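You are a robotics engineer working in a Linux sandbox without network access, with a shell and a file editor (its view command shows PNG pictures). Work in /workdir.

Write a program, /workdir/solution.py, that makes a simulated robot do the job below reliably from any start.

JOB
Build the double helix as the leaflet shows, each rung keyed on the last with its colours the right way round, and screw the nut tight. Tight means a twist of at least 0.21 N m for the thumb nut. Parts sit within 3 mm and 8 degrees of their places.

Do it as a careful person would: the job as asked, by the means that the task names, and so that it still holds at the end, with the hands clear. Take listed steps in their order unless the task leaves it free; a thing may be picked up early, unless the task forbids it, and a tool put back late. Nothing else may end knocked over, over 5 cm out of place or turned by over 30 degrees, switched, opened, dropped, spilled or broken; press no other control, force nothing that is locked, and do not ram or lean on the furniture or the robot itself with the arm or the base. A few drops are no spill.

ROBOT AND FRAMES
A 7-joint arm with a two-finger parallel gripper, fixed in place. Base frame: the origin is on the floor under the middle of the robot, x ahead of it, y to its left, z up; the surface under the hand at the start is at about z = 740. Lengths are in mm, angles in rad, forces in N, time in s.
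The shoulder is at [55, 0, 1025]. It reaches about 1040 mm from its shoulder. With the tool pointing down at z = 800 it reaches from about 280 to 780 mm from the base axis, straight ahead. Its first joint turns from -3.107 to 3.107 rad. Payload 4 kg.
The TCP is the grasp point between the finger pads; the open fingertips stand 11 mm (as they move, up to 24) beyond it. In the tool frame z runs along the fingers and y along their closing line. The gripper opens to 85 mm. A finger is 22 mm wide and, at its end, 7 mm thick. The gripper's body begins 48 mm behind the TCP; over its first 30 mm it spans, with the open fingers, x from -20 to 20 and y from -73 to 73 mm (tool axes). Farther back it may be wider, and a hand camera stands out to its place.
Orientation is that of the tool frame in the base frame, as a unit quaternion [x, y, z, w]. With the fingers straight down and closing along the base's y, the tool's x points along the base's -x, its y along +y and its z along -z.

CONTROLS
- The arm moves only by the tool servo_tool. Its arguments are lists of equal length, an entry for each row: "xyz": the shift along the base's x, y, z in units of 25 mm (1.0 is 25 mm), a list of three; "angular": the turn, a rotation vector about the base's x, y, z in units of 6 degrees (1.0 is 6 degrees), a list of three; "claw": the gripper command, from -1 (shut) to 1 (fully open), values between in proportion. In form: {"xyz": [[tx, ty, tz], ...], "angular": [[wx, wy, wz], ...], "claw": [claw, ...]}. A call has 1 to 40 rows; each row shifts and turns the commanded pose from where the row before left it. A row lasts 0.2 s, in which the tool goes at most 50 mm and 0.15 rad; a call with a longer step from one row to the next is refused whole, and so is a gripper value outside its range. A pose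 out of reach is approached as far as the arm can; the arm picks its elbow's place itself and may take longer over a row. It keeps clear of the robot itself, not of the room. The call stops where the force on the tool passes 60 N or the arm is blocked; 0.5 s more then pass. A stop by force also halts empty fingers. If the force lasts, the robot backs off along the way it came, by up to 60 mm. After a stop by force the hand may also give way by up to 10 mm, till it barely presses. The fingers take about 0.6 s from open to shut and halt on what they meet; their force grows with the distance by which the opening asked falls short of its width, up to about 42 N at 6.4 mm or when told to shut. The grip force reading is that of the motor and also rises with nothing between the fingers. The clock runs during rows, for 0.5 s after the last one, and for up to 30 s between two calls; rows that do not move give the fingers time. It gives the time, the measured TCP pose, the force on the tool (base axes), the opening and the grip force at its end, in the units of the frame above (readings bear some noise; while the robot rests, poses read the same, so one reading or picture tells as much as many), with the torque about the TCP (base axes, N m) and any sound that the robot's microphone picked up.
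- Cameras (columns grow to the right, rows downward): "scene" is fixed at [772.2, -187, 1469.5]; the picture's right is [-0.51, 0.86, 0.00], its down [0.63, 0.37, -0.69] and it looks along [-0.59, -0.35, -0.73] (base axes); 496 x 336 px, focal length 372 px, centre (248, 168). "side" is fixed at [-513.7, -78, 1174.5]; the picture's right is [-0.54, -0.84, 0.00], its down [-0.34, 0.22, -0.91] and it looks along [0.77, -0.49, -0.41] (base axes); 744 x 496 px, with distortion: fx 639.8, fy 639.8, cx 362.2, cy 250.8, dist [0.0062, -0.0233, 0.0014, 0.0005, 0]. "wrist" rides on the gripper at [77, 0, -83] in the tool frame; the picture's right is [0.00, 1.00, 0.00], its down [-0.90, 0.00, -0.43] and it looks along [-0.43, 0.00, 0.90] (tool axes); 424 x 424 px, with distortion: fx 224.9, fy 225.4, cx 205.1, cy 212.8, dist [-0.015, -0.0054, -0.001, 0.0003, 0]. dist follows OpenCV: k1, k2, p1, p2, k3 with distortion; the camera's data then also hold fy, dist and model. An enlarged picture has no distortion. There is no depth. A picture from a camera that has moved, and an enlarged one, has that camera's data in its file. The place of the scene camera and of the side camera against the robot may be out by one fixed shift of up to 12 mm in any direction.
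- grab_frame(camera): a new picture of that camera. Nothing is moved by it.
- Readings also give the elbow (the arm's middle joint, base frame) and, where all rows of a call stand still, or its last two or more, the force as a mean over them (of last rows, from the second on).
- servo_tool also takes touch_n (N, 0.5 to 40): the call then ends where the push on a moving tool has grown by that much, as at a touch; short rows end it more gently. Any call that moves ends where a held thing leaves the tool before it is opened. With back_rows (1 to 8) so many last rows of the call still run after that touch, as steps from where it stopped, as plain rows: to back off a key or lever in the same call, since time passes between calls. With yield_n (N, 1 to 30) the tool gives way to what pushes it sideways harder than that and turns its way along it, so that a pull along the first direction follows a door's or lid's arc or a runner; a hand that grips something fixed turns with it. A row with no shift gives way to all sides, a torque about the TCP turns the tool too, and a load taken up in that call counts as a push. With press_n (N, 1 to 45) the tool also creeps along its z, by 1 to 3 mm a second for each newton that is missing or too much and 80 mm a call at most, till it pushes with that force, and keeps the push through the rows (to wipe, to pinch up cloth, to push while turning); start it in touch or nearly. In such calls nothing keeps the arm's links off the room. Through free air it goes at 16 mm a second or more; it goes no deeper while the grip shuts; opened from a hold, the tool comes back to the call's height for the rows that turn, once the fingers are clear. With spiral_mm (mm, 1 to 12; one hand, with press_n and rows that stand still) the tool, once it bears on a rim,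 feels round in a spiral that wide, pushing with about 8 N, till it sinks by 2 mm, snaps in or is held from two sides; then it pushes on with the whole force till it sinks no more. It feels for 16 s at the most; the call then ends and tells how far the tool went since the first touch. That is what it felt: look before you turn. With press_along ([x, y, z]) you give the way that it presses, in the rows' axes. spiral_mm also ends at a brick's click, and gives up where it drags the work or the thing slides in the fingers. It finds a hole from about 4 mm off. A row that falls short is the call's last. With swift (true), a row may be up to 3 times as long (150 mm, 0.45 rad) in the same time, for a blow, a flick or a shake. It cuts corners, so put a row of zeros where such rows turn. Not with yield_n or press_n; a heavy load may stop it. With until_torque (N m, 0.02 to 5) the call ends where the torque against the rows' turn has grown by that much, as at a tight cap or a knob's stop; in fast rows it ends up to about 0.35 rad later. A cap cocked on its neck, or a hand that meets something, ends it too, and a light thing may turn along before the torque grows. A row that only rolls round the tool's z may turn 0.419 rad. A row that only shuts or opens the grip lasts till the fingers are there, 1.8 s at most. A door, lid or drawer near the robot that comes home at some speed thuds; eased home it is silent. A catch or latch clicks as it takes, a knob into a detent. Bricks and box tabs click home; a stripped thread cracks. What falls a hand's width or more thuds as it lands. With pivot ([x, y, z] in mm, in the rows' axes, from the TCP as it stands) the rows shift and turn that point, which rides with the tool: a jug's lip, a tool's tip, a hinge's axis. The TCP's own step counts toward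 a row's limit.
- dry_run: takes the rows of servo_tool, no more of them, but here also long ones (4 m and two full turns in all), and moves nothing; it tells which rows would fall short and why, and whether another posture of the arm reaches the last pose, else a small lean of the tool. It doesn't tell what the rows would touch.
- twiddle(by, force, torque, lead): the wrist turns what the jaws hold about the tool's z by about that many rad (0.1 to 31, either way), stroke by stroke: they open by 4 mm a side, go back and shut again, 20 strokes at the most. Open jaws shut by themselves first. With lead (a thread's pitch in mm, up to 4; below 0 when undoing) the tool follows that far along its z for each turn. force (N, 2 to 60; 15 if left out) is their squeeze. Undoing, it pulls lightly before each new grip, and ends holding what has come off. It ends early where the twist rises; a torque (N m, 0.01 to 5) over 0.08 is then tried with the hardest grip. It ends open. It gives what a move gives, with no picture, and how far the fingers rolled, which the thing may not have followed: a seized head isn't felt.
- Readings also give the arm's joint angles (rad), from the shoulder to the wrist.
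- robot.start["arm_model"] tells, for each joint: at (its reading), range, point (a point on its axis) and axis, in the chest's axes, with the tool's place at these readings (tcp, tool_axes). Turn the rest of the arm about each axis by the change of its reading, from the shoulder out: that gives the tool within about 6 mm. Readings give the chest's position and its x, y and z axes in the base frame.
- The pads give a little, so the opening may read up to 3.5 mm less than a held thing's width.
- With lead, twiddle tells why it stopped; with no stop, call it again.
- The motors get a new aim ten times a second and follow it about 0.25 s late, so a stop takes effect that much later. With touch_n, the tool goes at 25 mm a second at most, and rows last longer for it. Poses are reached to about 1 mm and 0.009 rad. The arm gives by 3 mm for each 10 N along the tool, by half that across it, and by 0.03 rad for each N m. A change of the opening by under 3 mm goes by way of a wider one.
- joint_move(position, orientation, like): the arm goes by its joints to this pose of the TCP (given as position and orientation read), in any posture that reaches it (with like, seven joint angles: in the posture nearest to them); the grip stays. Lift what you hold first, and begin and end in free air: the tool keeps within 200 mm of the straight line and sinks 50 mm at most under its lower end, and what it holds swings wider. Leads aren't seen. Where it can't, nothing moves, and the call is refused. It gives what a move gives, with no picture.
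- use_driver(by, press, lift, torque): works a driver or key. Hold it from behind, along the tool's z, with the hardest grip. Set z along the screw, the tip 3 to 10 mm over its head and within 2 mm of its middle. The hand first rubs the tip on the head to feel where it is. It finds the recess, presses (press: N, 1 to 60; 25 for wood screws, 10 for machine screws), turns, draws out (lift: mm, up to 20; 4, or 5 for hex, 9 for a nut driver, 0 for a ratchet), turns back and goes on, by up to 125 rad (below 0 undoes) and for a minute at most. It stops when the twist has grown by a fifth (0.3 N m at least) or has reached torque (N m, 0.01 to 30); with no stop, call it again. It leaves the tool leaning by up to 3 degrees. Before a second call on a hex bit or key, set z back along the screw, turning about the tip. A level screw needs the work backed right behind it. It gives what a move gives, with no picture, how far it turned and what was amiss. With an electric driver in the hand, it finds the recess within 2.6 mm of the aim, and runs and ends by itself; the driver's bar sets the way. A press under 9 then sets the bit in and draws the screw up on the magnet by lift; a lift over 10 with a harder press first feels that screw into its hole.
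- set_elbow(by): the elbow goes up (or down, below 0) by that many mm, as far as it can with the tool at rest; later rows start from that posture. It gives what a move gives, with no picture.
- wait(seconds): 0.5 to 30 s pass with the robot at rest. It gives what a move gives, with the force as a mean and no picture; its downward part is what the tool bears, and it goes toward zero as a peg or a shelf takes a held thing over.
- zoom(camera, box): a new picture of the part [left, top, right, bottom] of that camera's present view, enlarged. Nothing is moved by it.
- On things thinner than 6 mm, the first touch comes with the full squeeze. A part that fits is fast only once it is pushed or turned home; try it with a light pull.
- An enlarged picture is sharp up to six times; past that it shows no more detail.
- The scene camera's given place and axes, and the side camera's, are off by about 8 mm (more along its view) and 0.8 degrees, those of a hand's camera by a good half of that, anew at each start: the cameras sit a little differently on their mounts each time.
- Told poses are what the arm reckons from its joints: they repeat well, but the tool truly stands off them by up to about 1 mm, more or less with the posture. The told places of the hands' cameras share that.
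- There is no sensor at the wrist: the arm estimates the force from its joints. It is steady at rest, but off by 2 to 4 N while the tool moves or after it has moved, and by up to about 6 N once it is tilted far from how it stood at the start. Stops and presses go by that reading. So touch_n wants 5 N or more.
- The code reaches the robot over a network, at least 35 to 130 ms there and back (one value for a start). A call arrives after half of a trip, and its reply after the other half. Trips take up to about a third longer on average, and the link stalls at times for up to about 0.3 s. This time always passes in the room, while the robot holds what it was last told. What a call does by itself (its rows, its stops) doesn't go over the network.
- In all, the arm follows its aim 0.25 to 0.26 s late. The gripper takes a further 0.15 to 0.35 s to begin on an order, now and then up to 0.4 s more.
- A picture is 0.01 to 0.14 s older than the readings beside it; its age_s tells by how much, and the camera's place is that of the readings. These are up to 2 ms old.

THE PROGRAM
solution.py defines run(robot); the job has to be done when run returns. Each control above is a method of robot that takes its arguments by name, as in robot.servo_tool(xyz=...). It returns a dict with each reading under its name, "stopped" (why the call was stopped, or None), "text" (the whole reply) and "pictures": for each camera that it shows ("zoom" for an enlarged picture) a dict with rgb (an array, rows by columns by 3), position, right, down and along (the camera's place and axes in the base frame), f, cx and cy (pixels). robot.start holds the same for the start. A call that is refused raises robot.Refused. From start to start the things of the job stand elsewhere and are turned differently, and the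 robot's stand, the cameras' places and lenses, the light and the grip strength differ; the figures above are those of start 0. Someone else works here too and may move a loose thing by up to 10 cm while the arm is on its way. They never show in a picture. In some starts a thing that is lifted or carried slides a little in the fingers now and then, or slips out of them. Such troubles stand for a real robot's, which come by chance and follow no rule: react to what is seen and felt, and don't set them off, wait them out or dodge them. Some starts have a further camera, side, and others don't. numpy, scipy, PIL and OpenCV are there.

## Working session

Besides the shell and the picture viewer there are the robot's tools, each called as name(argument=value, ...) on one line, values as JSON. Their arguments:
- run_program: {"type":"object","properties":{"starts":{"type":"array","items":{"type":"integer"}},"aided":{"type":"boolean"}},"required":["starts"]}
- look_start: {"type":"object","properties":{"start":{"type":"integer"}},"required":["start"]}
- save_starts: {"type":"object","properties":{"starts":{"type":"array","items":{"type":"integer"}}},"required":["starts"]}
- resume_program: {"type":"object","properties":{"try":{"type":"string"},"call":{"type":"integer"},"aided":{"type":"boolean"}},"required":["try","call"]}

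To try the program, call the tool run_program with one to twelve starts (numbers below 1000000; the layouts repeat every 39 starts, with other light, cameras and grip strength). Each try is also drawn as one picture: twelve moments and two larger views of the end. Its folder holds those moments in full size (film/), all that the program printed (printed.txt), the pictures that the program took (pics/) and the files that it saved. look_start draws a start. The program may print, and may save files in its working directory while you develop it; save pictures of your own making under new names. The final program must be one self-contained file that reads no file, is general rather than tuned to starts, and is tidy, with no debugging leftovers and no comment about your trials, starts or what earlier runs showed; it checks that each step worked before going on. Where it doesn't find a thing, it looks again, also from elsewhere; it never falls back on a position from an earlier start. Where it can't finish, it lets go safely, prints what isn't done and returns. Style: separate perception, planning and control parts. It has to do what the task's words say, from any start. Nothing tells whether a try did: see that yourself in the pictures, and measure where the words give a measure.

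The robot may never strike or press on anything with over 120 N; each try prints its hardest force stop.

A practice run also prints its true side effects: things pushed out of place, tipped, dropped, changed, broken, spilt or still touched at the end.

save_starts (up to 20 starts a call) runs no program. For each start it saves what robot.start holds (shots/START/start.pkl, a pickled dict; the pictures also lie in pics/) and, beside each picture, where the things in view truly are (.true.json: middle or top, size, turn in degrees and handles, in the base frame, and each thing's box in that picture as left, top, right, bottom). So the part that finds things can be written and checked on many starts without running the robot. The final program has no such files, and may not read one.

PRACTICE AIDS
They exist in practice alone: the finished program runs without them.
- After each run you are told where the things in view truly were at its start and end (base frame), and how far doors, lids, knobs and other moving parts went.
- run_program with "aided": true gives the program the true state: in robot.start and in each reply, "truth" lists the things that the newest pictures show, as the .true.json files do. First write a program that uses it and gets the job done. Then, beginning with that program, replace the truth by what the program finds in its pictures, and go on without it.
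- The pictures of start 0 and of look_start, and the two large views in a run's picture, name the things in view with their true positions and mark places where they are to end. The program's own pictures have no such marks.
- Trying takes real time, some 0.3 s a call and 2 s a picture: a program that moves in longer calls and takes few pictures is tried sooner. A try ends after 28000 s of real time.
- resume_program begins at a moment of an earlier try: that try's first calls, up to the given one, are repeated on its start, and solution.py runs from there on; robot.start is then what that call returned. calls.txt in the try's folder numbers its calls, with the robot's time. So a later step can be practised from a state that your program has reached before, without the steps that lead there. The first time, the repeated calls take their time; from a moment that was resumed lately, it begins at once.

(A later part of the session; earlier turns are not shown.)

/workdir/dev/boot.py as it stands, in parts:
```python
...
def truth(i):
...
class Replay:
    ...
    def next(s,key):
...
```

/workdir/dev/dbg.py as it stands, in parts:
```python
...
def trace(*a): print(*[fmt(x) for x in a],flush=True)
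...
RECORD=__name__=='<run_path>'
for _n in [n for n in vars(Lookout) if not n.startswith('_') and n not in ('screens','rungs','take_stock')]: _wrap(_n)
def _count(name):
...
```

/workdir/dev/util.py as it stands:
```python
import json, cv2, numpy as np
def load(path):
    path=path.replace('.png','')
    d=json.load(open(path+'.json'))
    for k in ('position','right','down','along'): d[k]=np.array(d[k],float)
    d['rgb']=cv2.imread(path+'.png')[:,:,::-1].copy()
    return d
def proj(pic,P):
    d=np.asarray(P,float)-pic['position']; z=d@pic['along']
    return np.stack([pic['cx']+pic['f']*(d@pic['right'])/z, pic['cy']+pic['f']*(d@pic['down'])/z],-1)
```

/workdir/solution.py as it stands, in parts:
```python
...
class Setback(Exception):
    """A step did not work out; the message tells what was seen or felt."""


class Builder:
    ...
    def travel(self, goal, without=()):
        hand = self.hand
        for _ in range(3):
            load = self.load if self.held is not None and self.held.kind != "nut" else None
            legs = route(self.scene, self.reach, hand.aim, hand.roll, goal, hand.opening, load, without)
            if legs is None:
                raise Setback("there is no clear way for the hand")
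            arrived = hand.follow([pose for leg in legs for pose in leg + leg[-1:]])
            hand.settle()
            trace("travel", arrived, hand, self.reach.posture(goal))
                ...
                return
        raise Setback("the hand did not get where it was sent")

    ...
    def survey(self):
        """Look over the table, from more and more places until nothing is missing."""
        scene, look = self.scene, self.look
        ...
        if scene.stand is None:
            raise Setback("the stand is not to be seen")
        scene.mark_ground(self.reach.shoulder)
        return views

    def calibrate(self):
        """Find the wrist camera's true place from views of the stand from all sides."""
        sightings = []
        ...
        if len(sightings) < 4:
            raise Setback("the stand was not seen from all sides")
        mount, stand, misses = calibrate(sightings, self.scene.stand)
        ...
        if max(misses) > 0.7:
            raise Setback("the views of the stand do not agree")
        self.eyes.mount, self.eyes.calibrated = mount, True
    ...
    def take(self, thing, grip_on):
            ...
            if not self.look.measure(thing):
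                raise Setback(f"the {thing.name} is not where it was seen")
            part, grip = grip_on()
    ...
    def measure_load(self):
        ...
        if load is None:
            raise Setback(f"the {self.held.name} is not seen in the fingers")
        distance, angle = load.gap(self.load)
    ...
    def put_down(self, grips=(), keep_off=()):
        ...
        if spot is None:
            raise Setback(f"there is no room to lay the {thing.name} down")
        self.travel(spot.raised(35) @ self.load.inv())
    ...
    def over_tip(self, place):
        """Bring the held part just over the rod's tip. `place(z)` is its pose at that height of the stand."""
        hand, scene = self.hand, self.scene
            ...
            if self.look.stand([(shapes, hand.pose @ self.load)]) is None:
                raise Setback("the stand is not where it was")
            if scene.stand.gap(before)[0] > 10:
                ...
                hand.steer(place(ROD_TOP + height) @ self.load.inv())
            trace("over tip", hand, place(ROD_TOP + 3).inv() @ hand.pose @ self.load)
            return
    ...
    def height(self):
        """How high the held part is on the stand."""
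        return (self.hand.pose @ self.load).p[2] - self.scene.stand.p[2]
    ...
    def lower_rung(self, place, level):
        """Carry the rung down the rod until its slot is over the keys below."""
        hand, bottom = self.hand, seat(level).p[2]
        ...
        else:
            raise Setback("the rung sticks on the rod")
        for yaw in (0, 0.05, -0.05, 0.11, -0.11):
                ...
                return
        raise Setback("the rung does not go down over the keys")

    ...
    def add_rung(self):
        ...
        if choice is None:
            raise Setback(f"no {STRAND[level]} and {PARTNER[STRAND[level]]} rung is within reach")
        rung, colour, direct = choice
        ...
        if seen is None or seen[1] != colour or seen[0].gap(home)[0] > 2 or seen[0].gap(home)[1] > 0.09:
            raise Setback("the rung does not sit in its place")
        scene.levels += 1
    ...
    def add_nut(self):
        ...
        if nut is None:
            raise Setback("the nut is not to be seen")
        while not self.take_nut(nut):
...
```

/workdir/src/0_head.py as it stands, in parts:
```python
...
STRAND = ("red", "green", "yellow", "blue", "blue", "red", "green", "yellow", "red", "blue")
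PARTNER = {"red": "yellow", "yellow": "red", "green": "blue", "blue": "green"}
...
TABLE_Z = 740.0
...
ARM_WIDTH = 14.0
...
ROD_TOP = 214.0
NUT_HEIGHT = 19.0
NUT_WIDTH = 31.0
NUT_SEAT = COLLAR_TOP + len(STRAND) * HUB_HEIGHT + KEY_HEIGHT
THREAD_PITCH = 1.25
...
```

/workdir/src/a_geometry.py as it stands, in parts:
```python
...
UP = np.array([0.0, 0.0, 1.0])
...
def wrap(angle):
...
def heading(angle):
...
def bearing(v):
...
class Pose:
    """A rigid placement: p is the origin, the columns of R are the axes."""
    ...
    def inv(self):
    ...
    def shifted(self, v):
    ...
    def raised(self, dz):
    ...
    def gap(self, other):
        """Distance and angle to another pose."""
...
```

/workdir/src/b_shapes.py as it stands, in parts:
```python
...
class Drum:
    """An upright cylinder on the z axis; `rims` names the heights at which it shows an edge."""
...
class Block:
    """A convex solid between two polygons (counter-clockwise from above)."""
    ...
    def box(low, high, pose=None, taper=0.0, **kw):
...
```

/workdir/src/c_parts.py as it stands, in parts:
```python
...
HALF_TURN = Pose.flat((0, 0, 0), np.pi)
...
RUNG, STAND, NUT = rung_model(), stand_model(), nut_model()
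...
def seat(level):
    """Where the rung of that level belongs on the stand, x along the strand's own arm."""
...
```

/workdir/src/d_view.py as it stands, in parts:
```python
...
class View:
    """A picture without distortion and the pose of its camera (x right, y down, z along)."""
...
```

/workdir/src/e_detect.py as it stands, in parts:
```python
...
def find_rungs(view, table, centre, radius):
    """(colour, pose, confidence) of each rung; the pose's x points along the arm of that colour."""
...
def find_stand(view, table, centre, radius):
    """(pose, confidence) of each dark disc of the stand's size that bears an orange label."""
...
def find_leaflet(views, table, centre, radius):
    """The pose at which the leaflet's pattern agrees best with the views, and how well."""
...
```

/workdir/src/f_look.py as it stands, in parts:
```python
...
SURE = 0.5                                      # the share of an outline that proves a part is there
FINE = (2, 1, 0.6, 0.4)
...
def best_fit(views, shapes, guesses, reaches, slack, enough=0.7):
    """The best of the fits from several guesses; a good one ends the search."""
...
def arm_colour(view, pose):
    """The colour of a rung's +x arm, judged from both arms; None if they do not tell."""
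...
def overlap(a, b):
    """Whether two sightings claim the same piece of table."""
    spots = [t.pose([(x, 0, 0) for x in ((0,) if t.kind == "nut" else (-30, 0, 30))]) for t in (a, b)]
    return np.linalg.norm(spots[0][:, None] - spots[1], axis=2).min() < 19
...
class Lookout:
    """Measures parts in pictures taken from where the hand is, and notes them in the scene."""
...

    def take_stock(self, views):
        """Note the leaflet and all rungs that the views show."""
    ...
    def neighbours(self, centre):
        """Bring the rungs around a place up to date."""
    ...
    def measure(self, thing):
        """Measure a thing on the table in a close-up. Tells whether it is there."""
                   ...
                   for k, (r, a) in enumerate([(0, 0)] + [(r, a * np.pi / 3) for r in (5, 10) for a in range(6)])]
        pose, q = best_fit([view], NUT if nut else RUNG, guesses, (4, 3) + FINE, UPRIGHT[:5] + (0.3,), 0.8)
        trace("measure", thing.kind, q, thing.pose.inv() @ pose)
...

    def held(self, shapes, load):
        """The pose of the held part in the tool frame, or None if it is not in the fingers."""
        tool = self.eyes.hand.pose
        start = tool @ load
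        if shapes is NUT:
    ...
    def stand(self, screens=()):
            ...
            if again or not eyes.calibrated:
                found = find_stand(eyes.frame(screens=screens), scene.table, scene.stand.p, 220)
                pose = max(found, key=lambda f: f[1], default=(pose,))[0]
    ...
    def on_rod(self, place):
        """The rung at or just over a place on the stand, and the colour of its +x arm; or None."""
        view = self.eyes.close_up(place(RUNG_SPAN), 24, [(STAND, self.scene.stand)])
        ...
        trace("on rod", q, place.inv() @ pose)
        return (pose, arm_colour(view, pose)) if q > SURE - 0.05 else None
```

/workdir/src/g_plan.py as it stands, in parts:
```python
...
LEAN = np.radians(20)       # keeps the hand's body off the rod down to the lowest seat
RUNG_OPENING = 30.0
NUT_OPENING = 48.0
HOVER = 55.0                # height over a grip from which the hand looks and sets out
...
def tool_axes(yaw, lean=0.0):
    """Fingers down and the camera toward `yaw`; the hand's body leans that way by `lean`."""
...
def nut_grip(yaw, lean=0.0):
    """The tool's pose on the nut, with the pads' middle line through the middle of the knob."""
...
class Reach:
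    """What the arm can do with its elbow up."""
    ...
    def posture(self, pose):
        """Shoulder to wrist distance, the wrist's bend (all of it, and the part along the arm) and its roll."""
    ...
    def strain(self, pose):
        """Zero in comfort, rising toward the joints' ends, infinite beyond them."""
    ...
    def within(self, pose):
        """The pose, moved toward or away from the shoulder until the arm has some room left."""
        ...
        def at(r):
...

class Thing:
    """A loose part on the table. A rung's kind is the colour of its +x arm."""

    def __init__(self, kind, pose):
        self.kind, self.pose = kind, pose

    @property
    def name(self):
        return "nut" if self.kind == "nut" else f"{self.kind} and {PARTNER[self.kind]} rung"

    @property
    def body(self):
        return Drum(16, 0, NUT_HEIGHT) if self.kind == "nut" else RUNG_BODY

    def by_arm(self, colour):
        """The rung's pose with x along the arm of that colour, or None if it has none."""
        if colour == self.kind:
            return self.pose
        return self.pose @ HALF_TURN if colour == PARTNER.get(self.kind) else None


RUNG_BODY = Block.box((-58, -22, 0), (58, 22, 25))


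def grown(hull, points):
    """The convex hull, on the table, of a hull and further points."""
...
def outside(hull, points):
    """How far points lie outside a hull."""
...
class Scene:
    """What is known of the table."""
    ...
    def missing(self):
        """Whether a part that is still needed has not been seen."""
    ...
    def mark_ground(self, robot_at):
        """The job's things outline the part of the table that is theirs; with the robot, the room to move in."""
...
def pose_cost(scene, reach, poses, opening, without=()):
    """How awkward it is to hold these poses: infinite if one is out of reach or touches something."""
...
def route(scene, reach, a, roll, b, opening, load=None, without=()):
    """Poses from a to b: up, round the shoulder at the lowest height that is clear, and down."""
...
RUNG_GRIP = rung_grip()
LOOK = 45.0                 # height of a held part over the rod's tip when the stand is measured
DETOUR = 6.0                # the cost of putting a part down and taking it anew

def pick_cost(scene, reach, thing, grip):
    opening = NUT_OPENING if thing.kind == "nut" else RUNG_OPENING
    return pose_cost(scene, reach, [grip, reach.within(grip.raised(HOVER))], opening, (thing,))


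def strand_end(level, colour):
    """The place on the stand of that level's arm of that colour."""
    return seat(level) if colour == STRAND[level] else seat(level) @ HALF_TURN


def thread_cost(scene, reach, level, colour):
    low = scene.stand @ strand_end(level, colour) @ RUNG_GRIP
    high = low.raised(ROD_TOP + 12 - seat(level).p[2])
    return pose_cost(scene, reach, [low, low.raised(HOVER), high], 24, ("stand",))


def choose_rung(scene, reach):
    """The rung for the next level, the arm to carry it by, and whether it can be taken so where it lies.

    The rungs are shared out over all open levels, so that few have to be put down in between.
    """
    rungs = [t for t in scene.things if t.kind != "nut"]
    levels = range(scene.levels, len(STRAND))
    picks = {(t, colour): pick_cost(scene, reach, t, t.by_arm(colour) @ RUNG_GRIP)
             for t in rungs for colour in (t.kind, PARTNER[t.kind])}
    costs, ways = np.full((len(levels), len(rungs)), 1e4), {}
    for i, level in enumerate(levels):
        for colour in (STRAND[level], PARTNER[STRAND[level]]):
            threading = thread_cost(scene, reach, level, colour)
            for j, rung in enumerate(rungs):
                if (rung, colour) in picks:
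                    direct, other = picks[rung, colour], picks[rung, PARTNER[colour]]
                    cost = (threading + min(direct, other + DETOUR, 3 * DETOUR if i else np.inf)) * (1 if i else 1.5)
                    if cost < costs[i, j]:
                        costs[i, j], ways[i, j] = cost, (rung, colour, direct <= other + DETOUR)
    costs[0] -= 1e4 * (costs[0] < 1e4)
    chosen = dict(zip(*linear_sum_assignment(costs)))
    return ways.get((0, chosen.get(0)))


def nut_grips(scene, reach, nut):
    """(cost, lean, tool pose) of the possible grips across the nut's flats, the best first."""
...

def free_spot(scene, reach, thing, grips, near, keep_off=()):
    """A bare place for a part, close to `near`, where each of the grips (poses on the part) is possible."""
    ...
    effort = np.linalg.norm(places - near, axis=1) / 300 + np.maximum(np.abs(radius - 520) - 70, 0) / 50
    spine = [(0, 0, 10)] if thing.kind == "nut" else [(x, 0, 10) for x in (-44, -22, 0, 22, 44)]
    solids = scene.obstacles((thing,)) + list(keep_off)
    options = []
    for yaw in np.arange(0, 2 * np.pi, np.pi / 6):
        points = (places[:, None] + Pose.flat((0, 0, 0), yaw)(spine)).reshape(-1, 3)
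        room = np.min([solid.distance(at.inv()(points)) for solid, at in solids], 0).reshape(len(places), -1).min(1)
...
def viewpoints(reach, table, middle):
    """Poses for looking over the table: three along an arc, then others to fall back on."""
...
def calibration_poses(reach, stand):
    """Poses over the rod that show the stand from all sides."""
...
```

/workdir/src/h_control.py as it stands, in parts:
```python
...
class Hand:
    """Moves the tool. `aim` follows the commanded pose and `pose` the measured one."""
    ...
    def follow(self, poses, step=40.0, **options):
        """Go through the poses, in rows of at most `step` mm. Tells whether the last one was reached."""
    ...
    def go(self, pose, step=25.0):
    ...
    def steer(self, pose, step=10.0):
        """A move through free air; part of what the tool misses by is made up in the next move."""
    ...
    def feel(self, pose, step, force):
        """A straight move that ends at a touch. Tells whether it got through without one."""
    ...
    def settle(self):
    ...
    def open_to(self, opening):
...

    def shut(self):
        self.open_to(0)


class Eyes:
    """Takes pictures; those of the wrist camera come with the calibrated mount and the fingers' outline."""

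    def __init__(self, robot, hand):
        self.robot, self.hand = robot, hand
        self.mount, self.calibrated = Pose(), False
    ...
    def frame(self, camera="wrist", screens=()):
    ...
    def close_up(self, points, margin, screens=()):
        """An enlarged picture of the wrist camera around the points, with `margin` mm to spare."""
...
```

```bash
cd /workdir && cat > src/i_job.py <<'E'
# --------------------------------------------------------------------------
# The job
# --------------------------------------------------------------------------

SNUG, TIGHT = 0.3, 0.38     # N m: the nut is run down to the first twist and checked with the second
MOST_STEPS = 120
MOST_SETBACKS = 8           # in a row, without another part going on


class Setback(Exception):
    """A step did not work out; the message tells what was seen or felt."""


class Builder:
    def __init__(self, robot):
        self.robot = robot
        self.hand = Hand(robot)
        self.eyes = Eyes(robot, self.hand)
        self.reach = Reach(robot.start)
        self.scene = Scene()
        self.look = Lookout(self.eyes, self.scene)
        self.middle = self.first_glance()
        self.views = []
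        self.held = self.load = None        # the part in the fingers and its pose in the tool frame
        self.threaded = None                # the kind of a part that may be on the rod, but is not yet proven
        self.stale = True                   # whether the table has to be looked over again
        self.tight = False

    # ---- moving about

    def travel(self, goal):
        hand = self.hand
        for _ in range(3):
            load = self.load if self.held is not None and self.held.kind != "nut" else None
            legs = route(self.scene, self.reach, hand.aim, hand.roll, goal, hand.opening, load)
            if legs is None:
                raise Setback("there is no clear way for the hand")
            arrived = hand.follow([pose for leg in legs for pose in leg + leg[-1:]])
            hand.settle()
            trace("travel", arrived, hand, self.reach.posture(goal))
            self.check_grip()
            if arrived:
                return
        raise Setback("the hand did not get where it was sent")

    def rise(self, by):
        self.hand.go(self.reach.within(self.hand.aim.raised(by)))

    # ---- finding things

    def first_glance(self):
        """The bearing of the work from the shoulder, as the fixed camera shows it."""
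        view, ahead = self.eyes.frame("scene"), self.hand.pose.p
        found = [(pose, q) for _, pose, q in find_rungs(view, TABLE_Z, ahead, 850)]
        places = [pose.p for pose, q in found + find_stand(view, TABLE_Z, ahead, 850) if q > 0.6] or [ahead]
        facing = bearing(ahead - self.reach.shoulder)
        sides = [wrap(bearing(p - self.reach.shoulder) - facing) for p in places]
        return facing + float(np.mean(np.percentile(sides, (10, 90))))

    def survey(self):
        """Look over the table, from more and more places until nothing is missing."""
        scene, look, hand = self.scene, self.look, self.hand
        poses = viewpoints(self.reach, scene.table, self.middle)
        if poses[2].gap(hand.pose)[0] < poses[0].gap(hand.pose)[0]:
            poses[:3] = poses[2::-1]
        self.views, stands, nut = [], [], None
        for pose in poses:
            self.travel(pose)
            if hand.opening < 80:
                hand.open_to(85)
            view = self.eyes.frame()
            self.views.append(view)
            stands += look.stands(view, view.pose.p, 400)
            nut = nut or look.nut(view, view.pose.p, 400)
            stand, q = max(stands, key=lambda f: f[1], default=(None, 0))
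            if q >= SURE and (scene.stand is None or np.linalg.norm(stand.p - scene.stand.p) > 12):
                scene.stand = Pose.flat((*stand.p[:2], scene.table), stand.yaw)
            if len(self.views) >= 3 and scene.stand is not None:
                scene.things = [nut] if nut else []
                look.take_stock(self.views)
                if not scene.missing():
                    break
        if scene.stand is None:
            raise Setback("the stand is not to be seen")
        scene.mark_ground(self.reach.shoulder)
        self.stale = False

    def calibrate(self):
        """Find the wrist camera's true place from views of the stand from all sides."""
        sightings = []
        for pose in calibration_poses(self.reach, self.scene.stand):
            self.travel(pose)
            sightings += filter(None, [self.look.stand()])
        if len(sightings) < 4:
            raise Setback("the stand was not seen from all sides")
        mount, stand, misses = calibrate(sightings, self.scene.stand)
        trace("mount", mount, stand, misses)
        if max(misses) > 0.7:
            raise Setback("the views of the stand do not agree")
        self.eyes.mount, self.eyes.calibrated = mount, True
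        self.scene.stand, self.scene.table = stand, stand.p[2]
        for view in self.views:
            view.mount = mount
        self.look.take_stock(self.views)

    # ---- taking and putting down

    def check_grip(self):
        if self.held is not None and self.hand.opening < self.held.width - 6:
            raise Setback(f"the fingers have closed: the {self.held.name} is out of them")

    def measure_load(self):
        self.check_grip()
        load = self.look.held(self.held, self.load)
        if load is None:
            raise Setback(f"the {self.held.name} is not seen in the fingers")
        self.load = load

    def grasp(self, part, grip):
        """Come down on a part that has just been measured, and shut the fingers on it."""
        hand = self.hand
        hand.steer(grip.raised(28), 20)
        hand.steer(grip.raised(24))
        if not hand.feel(grip, 6, 10):
            raise Setback(f"the fingers met something over the {part.name}")
        hand.shut()
        trace("shut", hand)
        if abs(hand.opening - part.width) > 3.5:
            raise Setback(f"the fingers did not close on the {part.name}")
        self.held, self.load = part, hand.pose.inv() @ part.pose

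    def take(self, thing, kind):
        """Pick a part up from the table: the nut, or a rung by its arm of that colour."""
        scene, reach = self.scene, self.reach
        self.hand.open_to(thing.opening)
        grip = best_grip(scene, reach, thing, kind)
        if grip is not None:
            self.travel(reach.within(grip.raised(HOVER)))
            self.look.neighbours(thing.pose.p)
            if not self.look.measure(thing):
                raise Setback(f"the {thing.name} is not where it was seen")
            grip = best_grip(scene, reach, thing, kind)
        if grip is None:
            raise Setback(f"there is no way for the hand to take the {thing.name}")
        if grip.gap(self.hand.pose.raised(-HOVER)) > (30, 0) or grip.gap(self.hand.pose)[1] > 0.3:
            self.travel(reach.within(grip.raised(HOVER)))
        self.grasp(Thing(kind, thing.by_arm(kind)), grip)
        scene.things = [t for t in scene.things if t is not thing]
        self.hand.go(grip.raised(30), 10)
        self.measure_load()

    def put_down(self, keep_off=()):
        """Lay the held part on a bare place of the table from which it can be taken in any way."""
        hand, thing = self.hand, self.held
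        grips = [nut_grip(0)] if thing.kind == "nut" else [HALF_TURN @ RUNG_GRIP]
        spot = free_spot(self.scene, self.reach, thing, [self.load.inv(), *grips], hand.pose.p, keep_off)
        if spot is None:
            raise Setback(f"there is no room to lay the {thing.name} down")
        self.travel(self.reach.within(spot.raised(HOVER) @ self.load.inv()))
        self.load = self.look.held(thing, self.load) or self.load
        hand.go(spot.raised(35) @ self.load.inv())
        hand.feel(spot.raised(-1.5) @ self.load.inv(), 4, 7)
        trace("put", hand, spot.inv() @ hand.pose @ self.load)
        self.stale |= (hand.pose @ self.load).p[2] > self.scene.table + 3
        hand.open_to(thing.opening)
        thing.pose, self.held = spot, None
        self.scene.things.append(thing)
        self.rise(HOVER)

    def free_hand(self):
        """After a setback: take a part that is still held off the rod and lay it down, and come clear."""
        hand = self.hand
        if self.held is not None and hand.opening < self.held.width - 6:
            self.held = None
        if self.held is not None:
            if self.threaded and self.height() < ROD_TOP + 10:
                if not hand.feel(hand.aim.raised(ROD_TOP + 25 - self.height()), 5, 20):
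                    self.check_grip()
                    self.held = None
        if self.held is not None:
            self.threaded = None
            self.put_down()
        elif hand.claw == -1:
            hand.open_to(max(hand.opening + 10, 24))
            self.rise(45)

    # ---- the stand

    def shift_stand(self):
        """Lift the stand by its rod to where the hand can work on it, if it is not there yet."""
        scene, hand = self.scene, self.hand
        goal = stand_place(scene, self.reach)
        trace("shift stand", scene.stand, goal)
        if goal is None:
            raise Setback("there is no place for the stand where the hand can work on it")
        way = [(Drum(80, 0, 60), scene.stand.shifted(s * (goal.p - scene.stand.p))) for s in (0.5, 1)]
        for thing in scene.things:
            if any(solid.distance(at.inv()(thing.pose(thing.spine))).min() < 12 for solid, at in way):
                kinds = [k for k in thing.ends if best_grip(scene, self.reach, thing, k) is not None]
                self.take(thing, (kinds or thing.ends)[0])
                self.put_down(way)
                return
        hand.open_to(RUNG_OPENING)
        grip = rod_grip(scene, self.reach)
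        self.travel(grip.shifted(-45 * grip.R[:, 2]))
        if self.look.stand() is None or rod_grip(scene, self.reach).gap(grip)[0] > 10:
            raise Setback("the stand is not where it was")
        grip = rod_grip(scene, self.reach)
        hand.steer(grip.shifted(-30 * grip.R[:, 2]))
        if not hand.feel(grip, 5, 8):
            raise Setback("the fingers met something at the rod")
        hand.shut()
        trace("rod", hand)
        if abs(hand.opening - 8) > 3.5:
            raise Setback("the fingers did not close on the rod")
        there = grip.shifted(goal.p - scene.stand.p)
        hand.follow([grip.raised(9), grip.raised(9), there.raised(9), there.raised(9), there], 3)
        trace("rod there", hand)
        hand.open_to(RUNG_OPENING)
        scene.stand = scene.stand.shifted((hand.pose.p - grip.p) * (1, 1, 0))
        hand.go(hand.aim.shifted(-45 * grip.R[:, 2]))
        if self.look.stand() is None:
            raise Setback("the stand is not where it was put")

    def height(self):
        """How high the held part is on the stand."""
        return (self.hand.pose @ self.load).p[2] - self.scene.stand.p[2]

    def over_tip(self, place):
        """Bring the held part just over the rod's tip. `place(z)` is its pose at that height of the stand."""
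        hand, scene = self.hand, self.scene
        for _ in range(3):
            before = scene.stand
            self.travel(self.reach.within(place(ROD_TOP + LOOK) @ self.load.inv()))
            self.measure_load()
            if self.look.stand([(self.held.model, hand.pose @ self.load)]) is None:
                raise Setback("the stand is not where it was")
            if scene.stand.gap(before)[0] < 10:
                break
            if not stand_is_workable(scene, self.reach):
                raise Setback("the stand has moved out of the hand's reach")
        for heights in ((22, 12), (7, 3)):
            if not fit_for_rod(self.held, self.load):
                raise Setback(f"the {self.held.name} has slid in the fingers")
            for height in heights:
                hand.steer(place(ROD_TOP + height) @ self.load.inv())
            if height > 3:
                self.measure_load()
        trace("over tip", hand, place(ROD_TOP + 3).inv() @ hand.pose @ self.load)

    def thread(self, place, depth, force):
        """Set the held part on the rod, its underside at least `depth` below the tip."""
        for _ in range(3):
            self.over_tip(place)
            self.threaded = self.held.kind
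            self.hand.feel(place(ROD_TOP - depth - 4) @ self.load.inv(), 3, force)
            self.measure_load()
            trace("threaded", self.hand, self.height())
            if self.height() < ROD_TOP - depth:
                return
            self.hand.go(self.hand.aim.raised(25), 10)
        raise Setback(f"the {self.held.name} does not go onto the rod")

    # ---- the rungs

    def lower_rung(self, place):
        """Carry the rung down the rod until its slot is over the keys below."""
        hand, bottom = self.hand, seat(self.scene.levels).p[2]
        ease = np.zeros(3)
        for _ in range(5):
            through = hand.feel(place(bottom + 8).shifted(ease) @ self.load.inv(), 5, 14)
            trace("slide", hand, self.height())
            self.measure_load()
            if through:
                break
            ease += np.clip(0.15 * np.array(hand.reply["force"]), -0.6, 0.6) * (1, 1, 0)
            hand.go(place(self.height() + 2).shifted(ease) @ self.load.inv(), 3)
        else:
            raise Setback("the rung sticks on the rod")
        for yaw in (0, 0.05, -0.05, 0.11, -0.11):
            turned = Pose.flat((0, 0, 0), yaw) @ self.load.inv()
            hand.go(place(bottom + 6) @ turned, 3)
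            hand.feel(place(bottom - 2) @ turned, 2, 7)
            self.measure_load()
            trace("seat", hand, self.height() - bottom)
            if self.height() < bottom + 1.5:
                return
        raise Setback("the rung does not go down over the keys")

    def add_rung(self):
        scene, level = self.scene, self.scene.levels
        choice = choose_rung(scene, self.reach)
        if choice is None:
            raise Setback(f"no {STRAND[level]} and {PARTNER[STRAND[level]]} rung is within reach")
        rung, colour, direct = choice
        trace("level", level, colour, direct, rung.pose)
        self.take(rung, colour if direct else PARTNER[colour])
        if not direct or not fit_for_rod(self.held, self.load):
            self.put_down()
            return

        def place(z):
            return scene.stand @ Pose.flat(UP * z, strand_end(level, colour).yaw)

        self.thread(place, 8, 10)
        self.lower_rung(place)
        self.hand.open_to(24)
        self.held = None
        self.hand.go(self.hand.aim.raised(45))

    def check_rung(self):
        """Count the rung that went onto the rod if it sits in its place; else take it off again."""
        scene, hand, colour = self.scene, self.hand, self.threaded
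        home = scene.stand @ strand_end(scene.levels, colour)
        if (home @ RUNG_GRIP).raised(45).gap(hand.pose)[0] > 12:
            hand.open_to(24)
            self.travel((home @ RUNG_GRIP).raised(45))
        rung = self.look.on_rod(home)
        if rung is not None and rung.kind == colour and np.less(rung.pose.gap(home), (2, 0.09)).all():
            scene.levels, self.threaded, self.stale = scene.levels + 1, None, self.stale and self.astray
            hand.go(hand.aim.shifted(home.R[:, 0] * 30))
        elif rung is None:
            self.threaded = None
            raise Setback("no rung is seen in its place on the rod")
        else:
            ends = [Thing(kind, rung.by_arm(kind)) for kind in rung.ends]
            part = min(ends, key=lambda end: carry_cost(scene, self.reach, end.pose))
            self.travel((part.pose @ RUNG_GRIP).raised(45))
            self.grasp(part, part.pose @ RUNG_GRIP)
            raise Setback("the rung does not sit in its place")

    # ---- the nut

    def add_nut(self):
        scene, hand = self.scene, self.hand
        nut = next((t for t in scene.things if t.kind == "nut"), None)
        if nut is None:
            raise Setback("the nut is not to be seen")
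        self.take(nut, "nut")
        if not fit_for_rod(self.held, self.load):
            self.put_down()
            return
        yaw = bearing(scene.stand.p - self.reach.shoulder) - self.load.inv().yaw
        self.thread(lambda z: Pose.flat(scene.stand.p + UP * z, yaw), 4.5, 6)
        hand.twiddle(2 * np.pi, SNUG)
        self.held = None

    def screw_nut(self):
        """Run the nut down and tighten it, setting the fingers true to it before each call."""
        scene, hand = self.scene, self.hand
        upright = nut_grip(bearing(scene.stand.p - self.reach.shoulder))
        if hand.pose.gap(Pose(scene.stand(UP * (ROD_TOP + 16)), hand.pose.R))[0] > 12:
            hand.open_to(NUT_OPENING)
            self.travel(self.reach.within(upright.shifted(scene.stand(UP * (ROD_TOP + 25)))))
        last, firm = np.inf, False
        for _ in range(12):
            nut = self.look.nut_on_rod()
            if nut is None:
                self.threaded = None
                raise Setback("the nut is not seen on the rod")
            height = nut.p[2] - scene.stand.p[2]
            seated = height < NUT_SEAT + 0.8
            trace("nut", height, hand)
            if firm and height > last - 0.3 and not seated:
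                hand.twiddle(-np.pi / 2, SNUG)
            axes = tool_axes(hand.pose.yaw)
            hand.steer(Pose(nut.p + upright.p, axes), 5)
            check = firm and seated
            firm, last = hand.twiddle(0.5 if check else 12, TIGHT if check else SNUG), height
            if check and firm:
                self.tight = True
                self.rise(90)
                return
        raise Setback("the nut does not come tight")

    # ---- the whole

    def step(self):
        scene = self.scene
        if self.held is not None or self.hand.claw == -1:
            self.free_hand()
        elif self.threaded == "nut":
            self.screw_nut()
        elif self.threaded:
            self.check_rung()
        elif self.stale:
            self.survey()
        elif not self.eyes.calibrated:
            self.calibrate()
        elif not stand_is_workable(scene, self.reach):
            self.shift_stand()
        elif scene.levels < len(STRAND):
            self.add_rung()
        else:
            self.add_nut()

    def build(self):
        setbacks = 0
        for _ in range(MOST_STEPS):
            levels = self.scene.levels
            try:
                self.step()
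            except (Setback, self.robot.Refused) as setback:
                print(f"Setback: {setback}.")
                self.stale, setbacks = True, setbacks + 1
            setbacks *= self.scene.levels == levels
            if self.tight or setbacks > MOST_SETBACKS:
                break

    def stop(self):
        """Let go safely and come clear."""
        try:
            self.free_hand()
        except (Setback, self.robot.Refused):
            if self.held is not None:
                self.hand.feel(self.hand.aim.raised(self.scene.table + 27 - self.hand.aim.p[2]), 5, 7)
            self.hand.open_to(self.hand.opening + 12)
        self.rise(80)


def run(robot):
    builder = Builder(robot)
    builder.build()
    if builder.tight:
        print("Done: all rungs sit in their places and the nut is tight.")
    else:
        builder.stop()
        print(f"Not done: {len(STRAND) - builder.scene.levels} rungs are not in place and the nut is not tight.")
E
python3 - <<'E'
p='/workdir/src/i_job.py'; s=open(p).read()
s=s.replace("scene.levels, self.threaded, self.stale = scene.levels + 1, None, self.stale and self.astray","scene.levels, self.threaded = scene.levels + 1, None")
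s=s.replace("if grip.gap(self.hand.pose.raised(-HOVER)) > (30, 0) or grip.gap(self.hand.pose)[1] > 0.3:","if np.greater(grip.raised(HOVER).gap(self.hand.pose), (30, 0.3)).any():")
open(p,'w').write(s)

p='/workdir/src/g_plan.py'; s=open(p).read()
old=s[s.index('class Thing:'):s.index('def grown')]
new='''class Thing:
    """A loose part: the nut, or a rung, whose kind is the colour of its +x arm."""

    def __init__(self, kind, pose):
        self.kind, self.pose = kind, pose
        if kind == "nut":
            self.name, self.ends, self.model, self.body = "nut", ["nut"], NUT, Drum(16, 0, NUT_HEIGHT)
            self.width, self.opening, self.spine = NUT_WIDTH, NUT_OPENING, [(0, 0, 10)]
        else:
            self.name, self.ends = f"{kind} and {PARTNER[kind]} rung", [kind, PARTNER[kind]]
            self.model, self.body = RUNG, RUNG_BODY
            self.width, self.opening, self.spine = ARM_WIDTH, RUNG_OPENING, [(x, 0, 10) for x in range(-44, 45, 22)]

    def by_arm(self, kind):
        """The part's pose with x along the arm of that colour."""
        return self.pose if kind == self.kind else self.pose @ HALF_TURN


RUNG_BODY = Block.box((-58, -22, 0), (58, 22, 25))


'''
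s=s.replace(old,new)
old=s[s.index('def pick_cost'):s.index('def choose_rung')]
new='''def pick_cost(scene, reach, thing, grip):
    return pose_cost(scene, reach, [grip, reach.within(grip.raised(HOVER))], thing.opening, (thing,))


def best_grip(scene, reach, thing, kind):
    """The tool's pose for taking a rung by that arm, or the nut across two flats; None if there is none."""
    options = [(0, thing.by_arm(kind) @ RUNG_GRIP)]
    if kind == "nut":
        grips = [(lean, thing.pose @ nut_grip(flat, lean))
                 for flat in np.radians(np.arange(15, 360, 30)) for lean in (0, -0.2, -0.4, -0.55)]
        options = [(0.1 * abs(reach.posture(grip)[3]) + (DETOUR - lean) * (lean < 0), grip) for lean, grip in grips]
    cost, grip = min(((extra + pick_cost(scene, reach, thing, grip), grip) for extra, grip in options),
                     key=lambda option: option[0])
    return grip if np.isfinite(cost) else None


def fit_for_rod(part, load):
    """Whether a part lies in the fingers well enough to be carried to its place on the rod."""
    tool = load.inv()
    if part.kind == "nut":
        return load.tilt < 0.05 and np.linalg.norm(load(UP * 12)[:2]) < 1.5 and load.p[2] < 32
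    x, _, z = tool(UP * 18) - RUNG_GRIP(UP * 18)
    return abs(x) < 5 and -3.5 < z < 6 and -0.06 < tool.tilt - LEAN < 0.2


def strand_end(level, colour):
    """The place on the stand of that level's arm of that colour."""
    return seat(level) if colour == STRAND[level] else seat(level) @ HALF_TURN


def carry_cost(scene, reach, place):
    """How awkward it is to carry a rung by its +x arm between the rod's tip and that place."""
    low = place @ RUNG_GRIP
    high = low.raised(scene.stand.p[2] + ROD_TOP + 12 - place.p[2])
    return pose_cost(scene, reach, [low, low.raised(45), high], 24, ("stand",))


def thread_cost(scene, reach, level, colour):
    return carry_cost(scene, reach, scene.stand @ strand_end(level, colour))


def work_cost(scene, reach):
    """How awkward the worst of the remaining parts is to put on, with the stand where it is."""
    bare = copy.copy(scene)
    bare.things = []
    nut = nut_grip(bearing(scene.stand.p - reach.shoulder)).shifted(scene.stand(UP * (ROD_TOP + 12)))
    return max([reach.strain(nut)] + [min(thread_cost(bare, reach, level, colour) for colour in (own, PARTNER[own]))
                                      for level, own in enumerate(STRAND) if level >= scene.levels])


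def stand_is_workable(scene, reach):
    return work_cost(scene, reach) < 1.5 and reach.posture(
        nut_grip(0).shifted(scene.stand(UP * (ROD_TOP + 12))))[0] < reach.longest - 12


def stand_place(scene, reach):
    """The nearest place for the stand at which the hand can work on it, best with nothing in the way."""
    trial, options = copy.copy(scene), []
    inward = bearing(reach.shoulder - scene.stand.p)
    for distance in range(12, 121, 12):
        for side in np.radians(np.arange(0, 360, 30)):
            margin = scene.stand.shifted((distance - 6) * heading(inward + side))
            trial.stand = margin
            if outside(scene.spread, margin.p[None])[0] < -30 and stand_is_workable(trial, reach):
                place = scene.stand.shifted(distance * heading(inward + side))
                crowd = sum(np.linalg.norm((t.pose(t.spine) - place.p)[:, :2], axis=1).min() < 92 for t in scene.things)
                options.append((crowd + distance / 20 + 0.1 * abs(wrap(side)), place))
        if options and distance >= 36:
            break
    return min(options, key=lambda option: option[0], default=(0, None))[1]


def rod_grip(scene, reach):
    """The tool's pose on the rod, above the rungs, with the fingers pointing away from the robot."""
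    axes = tool_axes(bearing(scene.stand.p - reach.shoulder), -0.5)
    height = np.clip(seat(scene.levels).p[2] + 26, 185, ROD_TOP - 3)
    return Pose(scene.stand(UP * height) - 12 * axes[:, 2], axes)


'''
s=s.replace(old,new)
s=s.replace("for t in rungs for colour in (t.kind, PARTNER[t.kind])}","for t in rungs for colour in t.ends}")
s=s.replace(s[s.index('def nut_grips'):s.index('def free_spot')],'')
s=s.replace('''    spine = [(0, 0, 10)] if thing.kind == "nut" else [(x, 0, 10) for x in (-44, -22, 0, 22, 44)]
''','').replace("Pose.flat((0, 0, 0), yaw)(spine)","Pose.flat((0, 0, 0), yaw)(thing.spine)")
open(p,'w').write(s)

p='/workdir/src/h_control.py'; s=open(p).read()
s=s.replace('''    def shut(self):
        self.open_to(0)
''','''    def shut(self):
        self.open_to(0)

    def twiddle(self, by, torque):
        """Turn the nut; the fingers end open. Tells whether the twist rose to that torque."""
        self.take(self.robot.twiddle(by=by, force=15, torque=torque, lead=np.sign(by) * THREAD_PITCH), anchor=True)
        self.claw = self.opening / 42.5 - 1
        return "torque asked for" in (self.reply["stopped"] or "")
''')
open(p,'w').write(s)

p='/workdir/src/f_look.py'; s=open(p).read()
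s=s.replace('''    def held(self, shapes, load):
        """The pose of the held part in the tool frame, or None if it is not in the fingers."""
        tool = self.eyes.hand.pose
''','''    def held(self, part, load):
        """The pose of the held part in the tool frame, or None if it is not in the fingers."""
        tool, shapes = self.eyes.hand.pose, part.model
''')
s=s.replace('''        return (pose, arm_colour(view, pose)) if q > SURE - 0.05 else None
''','''        colour = arm_colour(view, pose)
        return Thing(colour, pose) if q > SURE - 0.05 and colour else None

    def nut_on_rod(self):
        """The pose of the nut on the thread, or None."""
        stand = self.scene.stand
        view = self.eyes.close_up(stand(UP * (NUT_SEAT + 14)), 32)
        guesses = [Pose.flat(stand(UP * (NUT_SEAT + z)), yaw) for z in (3, 0, 7) for yaw in (0, 0.17, -0.17)]
        pose, q = best_fit([view], NUT, guesses, (3,) + FINE, (1, 1, 10, 0.03, 0.03, 0.3), 0.9)
        trace("nut on rod", q, stand.inv() @ pose)
        return pose if q > 0.68 else None
''')
s=s.replace('''"""The rung at or just over a place on the stand, and the colour of its +x arm; or None."""''','''"""The rung at or just over a place on the stand, or None."""''')
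s=s.replace('''    def take_stock(self, views):''','''    def stands(self, view, centre, radius):
        return find_stand(view, self.scene.table, centre, radius)

    def take_stock(self, views):''')
s=s.replace("find_stand(eyes.frame(screens=screens), scene.table, scene.stand.p, 220)","self.stands(eyes.frame(screens=screens), scene.stand.p, 220)")
s=s.replace('''spots = [t.pose([(x, 0, 0) for x in ((0,) if t.kind == "nut" else (-30, 0, 30))]) for t in (a, b)]''','''spots = [t.pose(np.multiply(t.spine, 0.7)) for t in (a, b)]''')
s=s.replace("best_fit([view], NUT if nut else RUNG, guesses","best_fit([view], thing.model, guesses")
open(p,'w').write(s)
E
sed -i "s/('screens','rungs','take_stock')/('screens','rungs','take_stock','stands')/" dev/dbg.py
cat > dev/t_work.py <<'E'
from boot import *
def scene_of(i):
    st=pickle.load(open(f'/workdir/shots/{i}/start.pkl','rb')); reach=Reach(st); T=truth(i); sc=Scene()
    pose=lambda t:Pose.flat((*t['centre'][:2],740),np.radians(t['yaw']))
    sc.stand=pose([t for t in T if 'helix stand' in t['name']][0])
    v=View(st['pictures']['scene']); sc.leaflet,q=find_leaflet([v],740,sc.stand.p,420)
    sc.things=[Thing('nut' if 'nut' in t['name'] else t['name'].split()[0],pose(t)) for t in T if 'rung' in t['name'] or 'thumb nut' in t['name']]
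    sc.mark_ground(reach.shoulder)
    return sc,reach
if __name__=='__main__':
  for i in range(20):
    sc,reach=scene_of(i); t=time.time()
    ok=stand_is_workable(sc,reach); out=[i,np.linalg.norm((sc.stand.p-reach.shoulder)[:2]),work_cost(sc,reach),ok]
    if not ok:
        g=stand_place(sc,reach); out+=[g and (g.p-sc.stand.p).round()]; sc.stand=g or sc.stand
    n=0
    for level in range(10):
        sc.levels=level; c=choose_rung(sc,reach)
        if c is None: out.append('NONE'); break
        out.append(c[1][0]+('' if c[2] else '*')); sc.things.remove(c[0])
    g=best_grip(sc,reach,sc.things[0],'nut')
    trace(*out,'nut',g and g.tilt,time.time()-t)
E
cd dev && python3 t_work.py
```

```text
0 571.40 0.48 True y b y b b r g y r g nut 0.20 0.22
1 396.36 0.00 True y b r g g y g y NONE nut 0.00 0.26
2 657.87 0.41 True y g y b b r b* r* y NONE nut 0.00 0.21
3 463.17 0.00 True r g y b b y g r y b nut 0.00 0.25
4 631.97 0.64 True y b r b b r g y y NONE nut 0.00 0.34
5 470.54 0.00 True r g y b b r b y y NONE nut 0.00 0.33
6 571.71 0.26 True y b r b b r g r r NONE nut 0.00 0.27
7 547.62 0.04 True y g r g b y g y* NONE nut 0.00 0.25
8 589.94 0.44 True y b r g g y g y NONE nut 0.00 0.25
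9 534.27 0.06 True y g r g g y b NONE nut 0.00 0.24
10 590.65 0.30 True y b r g b r g y NONE nut 0.00 0.23
11 532.90 1.41 True y b r g b r g y y g nut 0.40 0.25
12 604.24 0.68 True r g y b g y b y y b nut 0.00 0.25
13 383.12 0.00 True r g y b b y g r r g nut 0.00 0.24
14 517.51 0.88 True y b r g g r g r r b nut 0.00 0.60
15 692.72 inf False [-4. 36.  0.] r g y g g y b r r* b nut 0.00 0.54
16 441.20 0.00 True r g y b g y g r NONE nut 0.00 0.28
17 536.99 0.03 True r g y g g y b y r b nut 0.40 0.23
18 490.36 0.17 True r g y b g r b r y g nut 0.40 0.26
19 605.85 0.59 True y g y b b r g NONE nut 0.00 0.24
```

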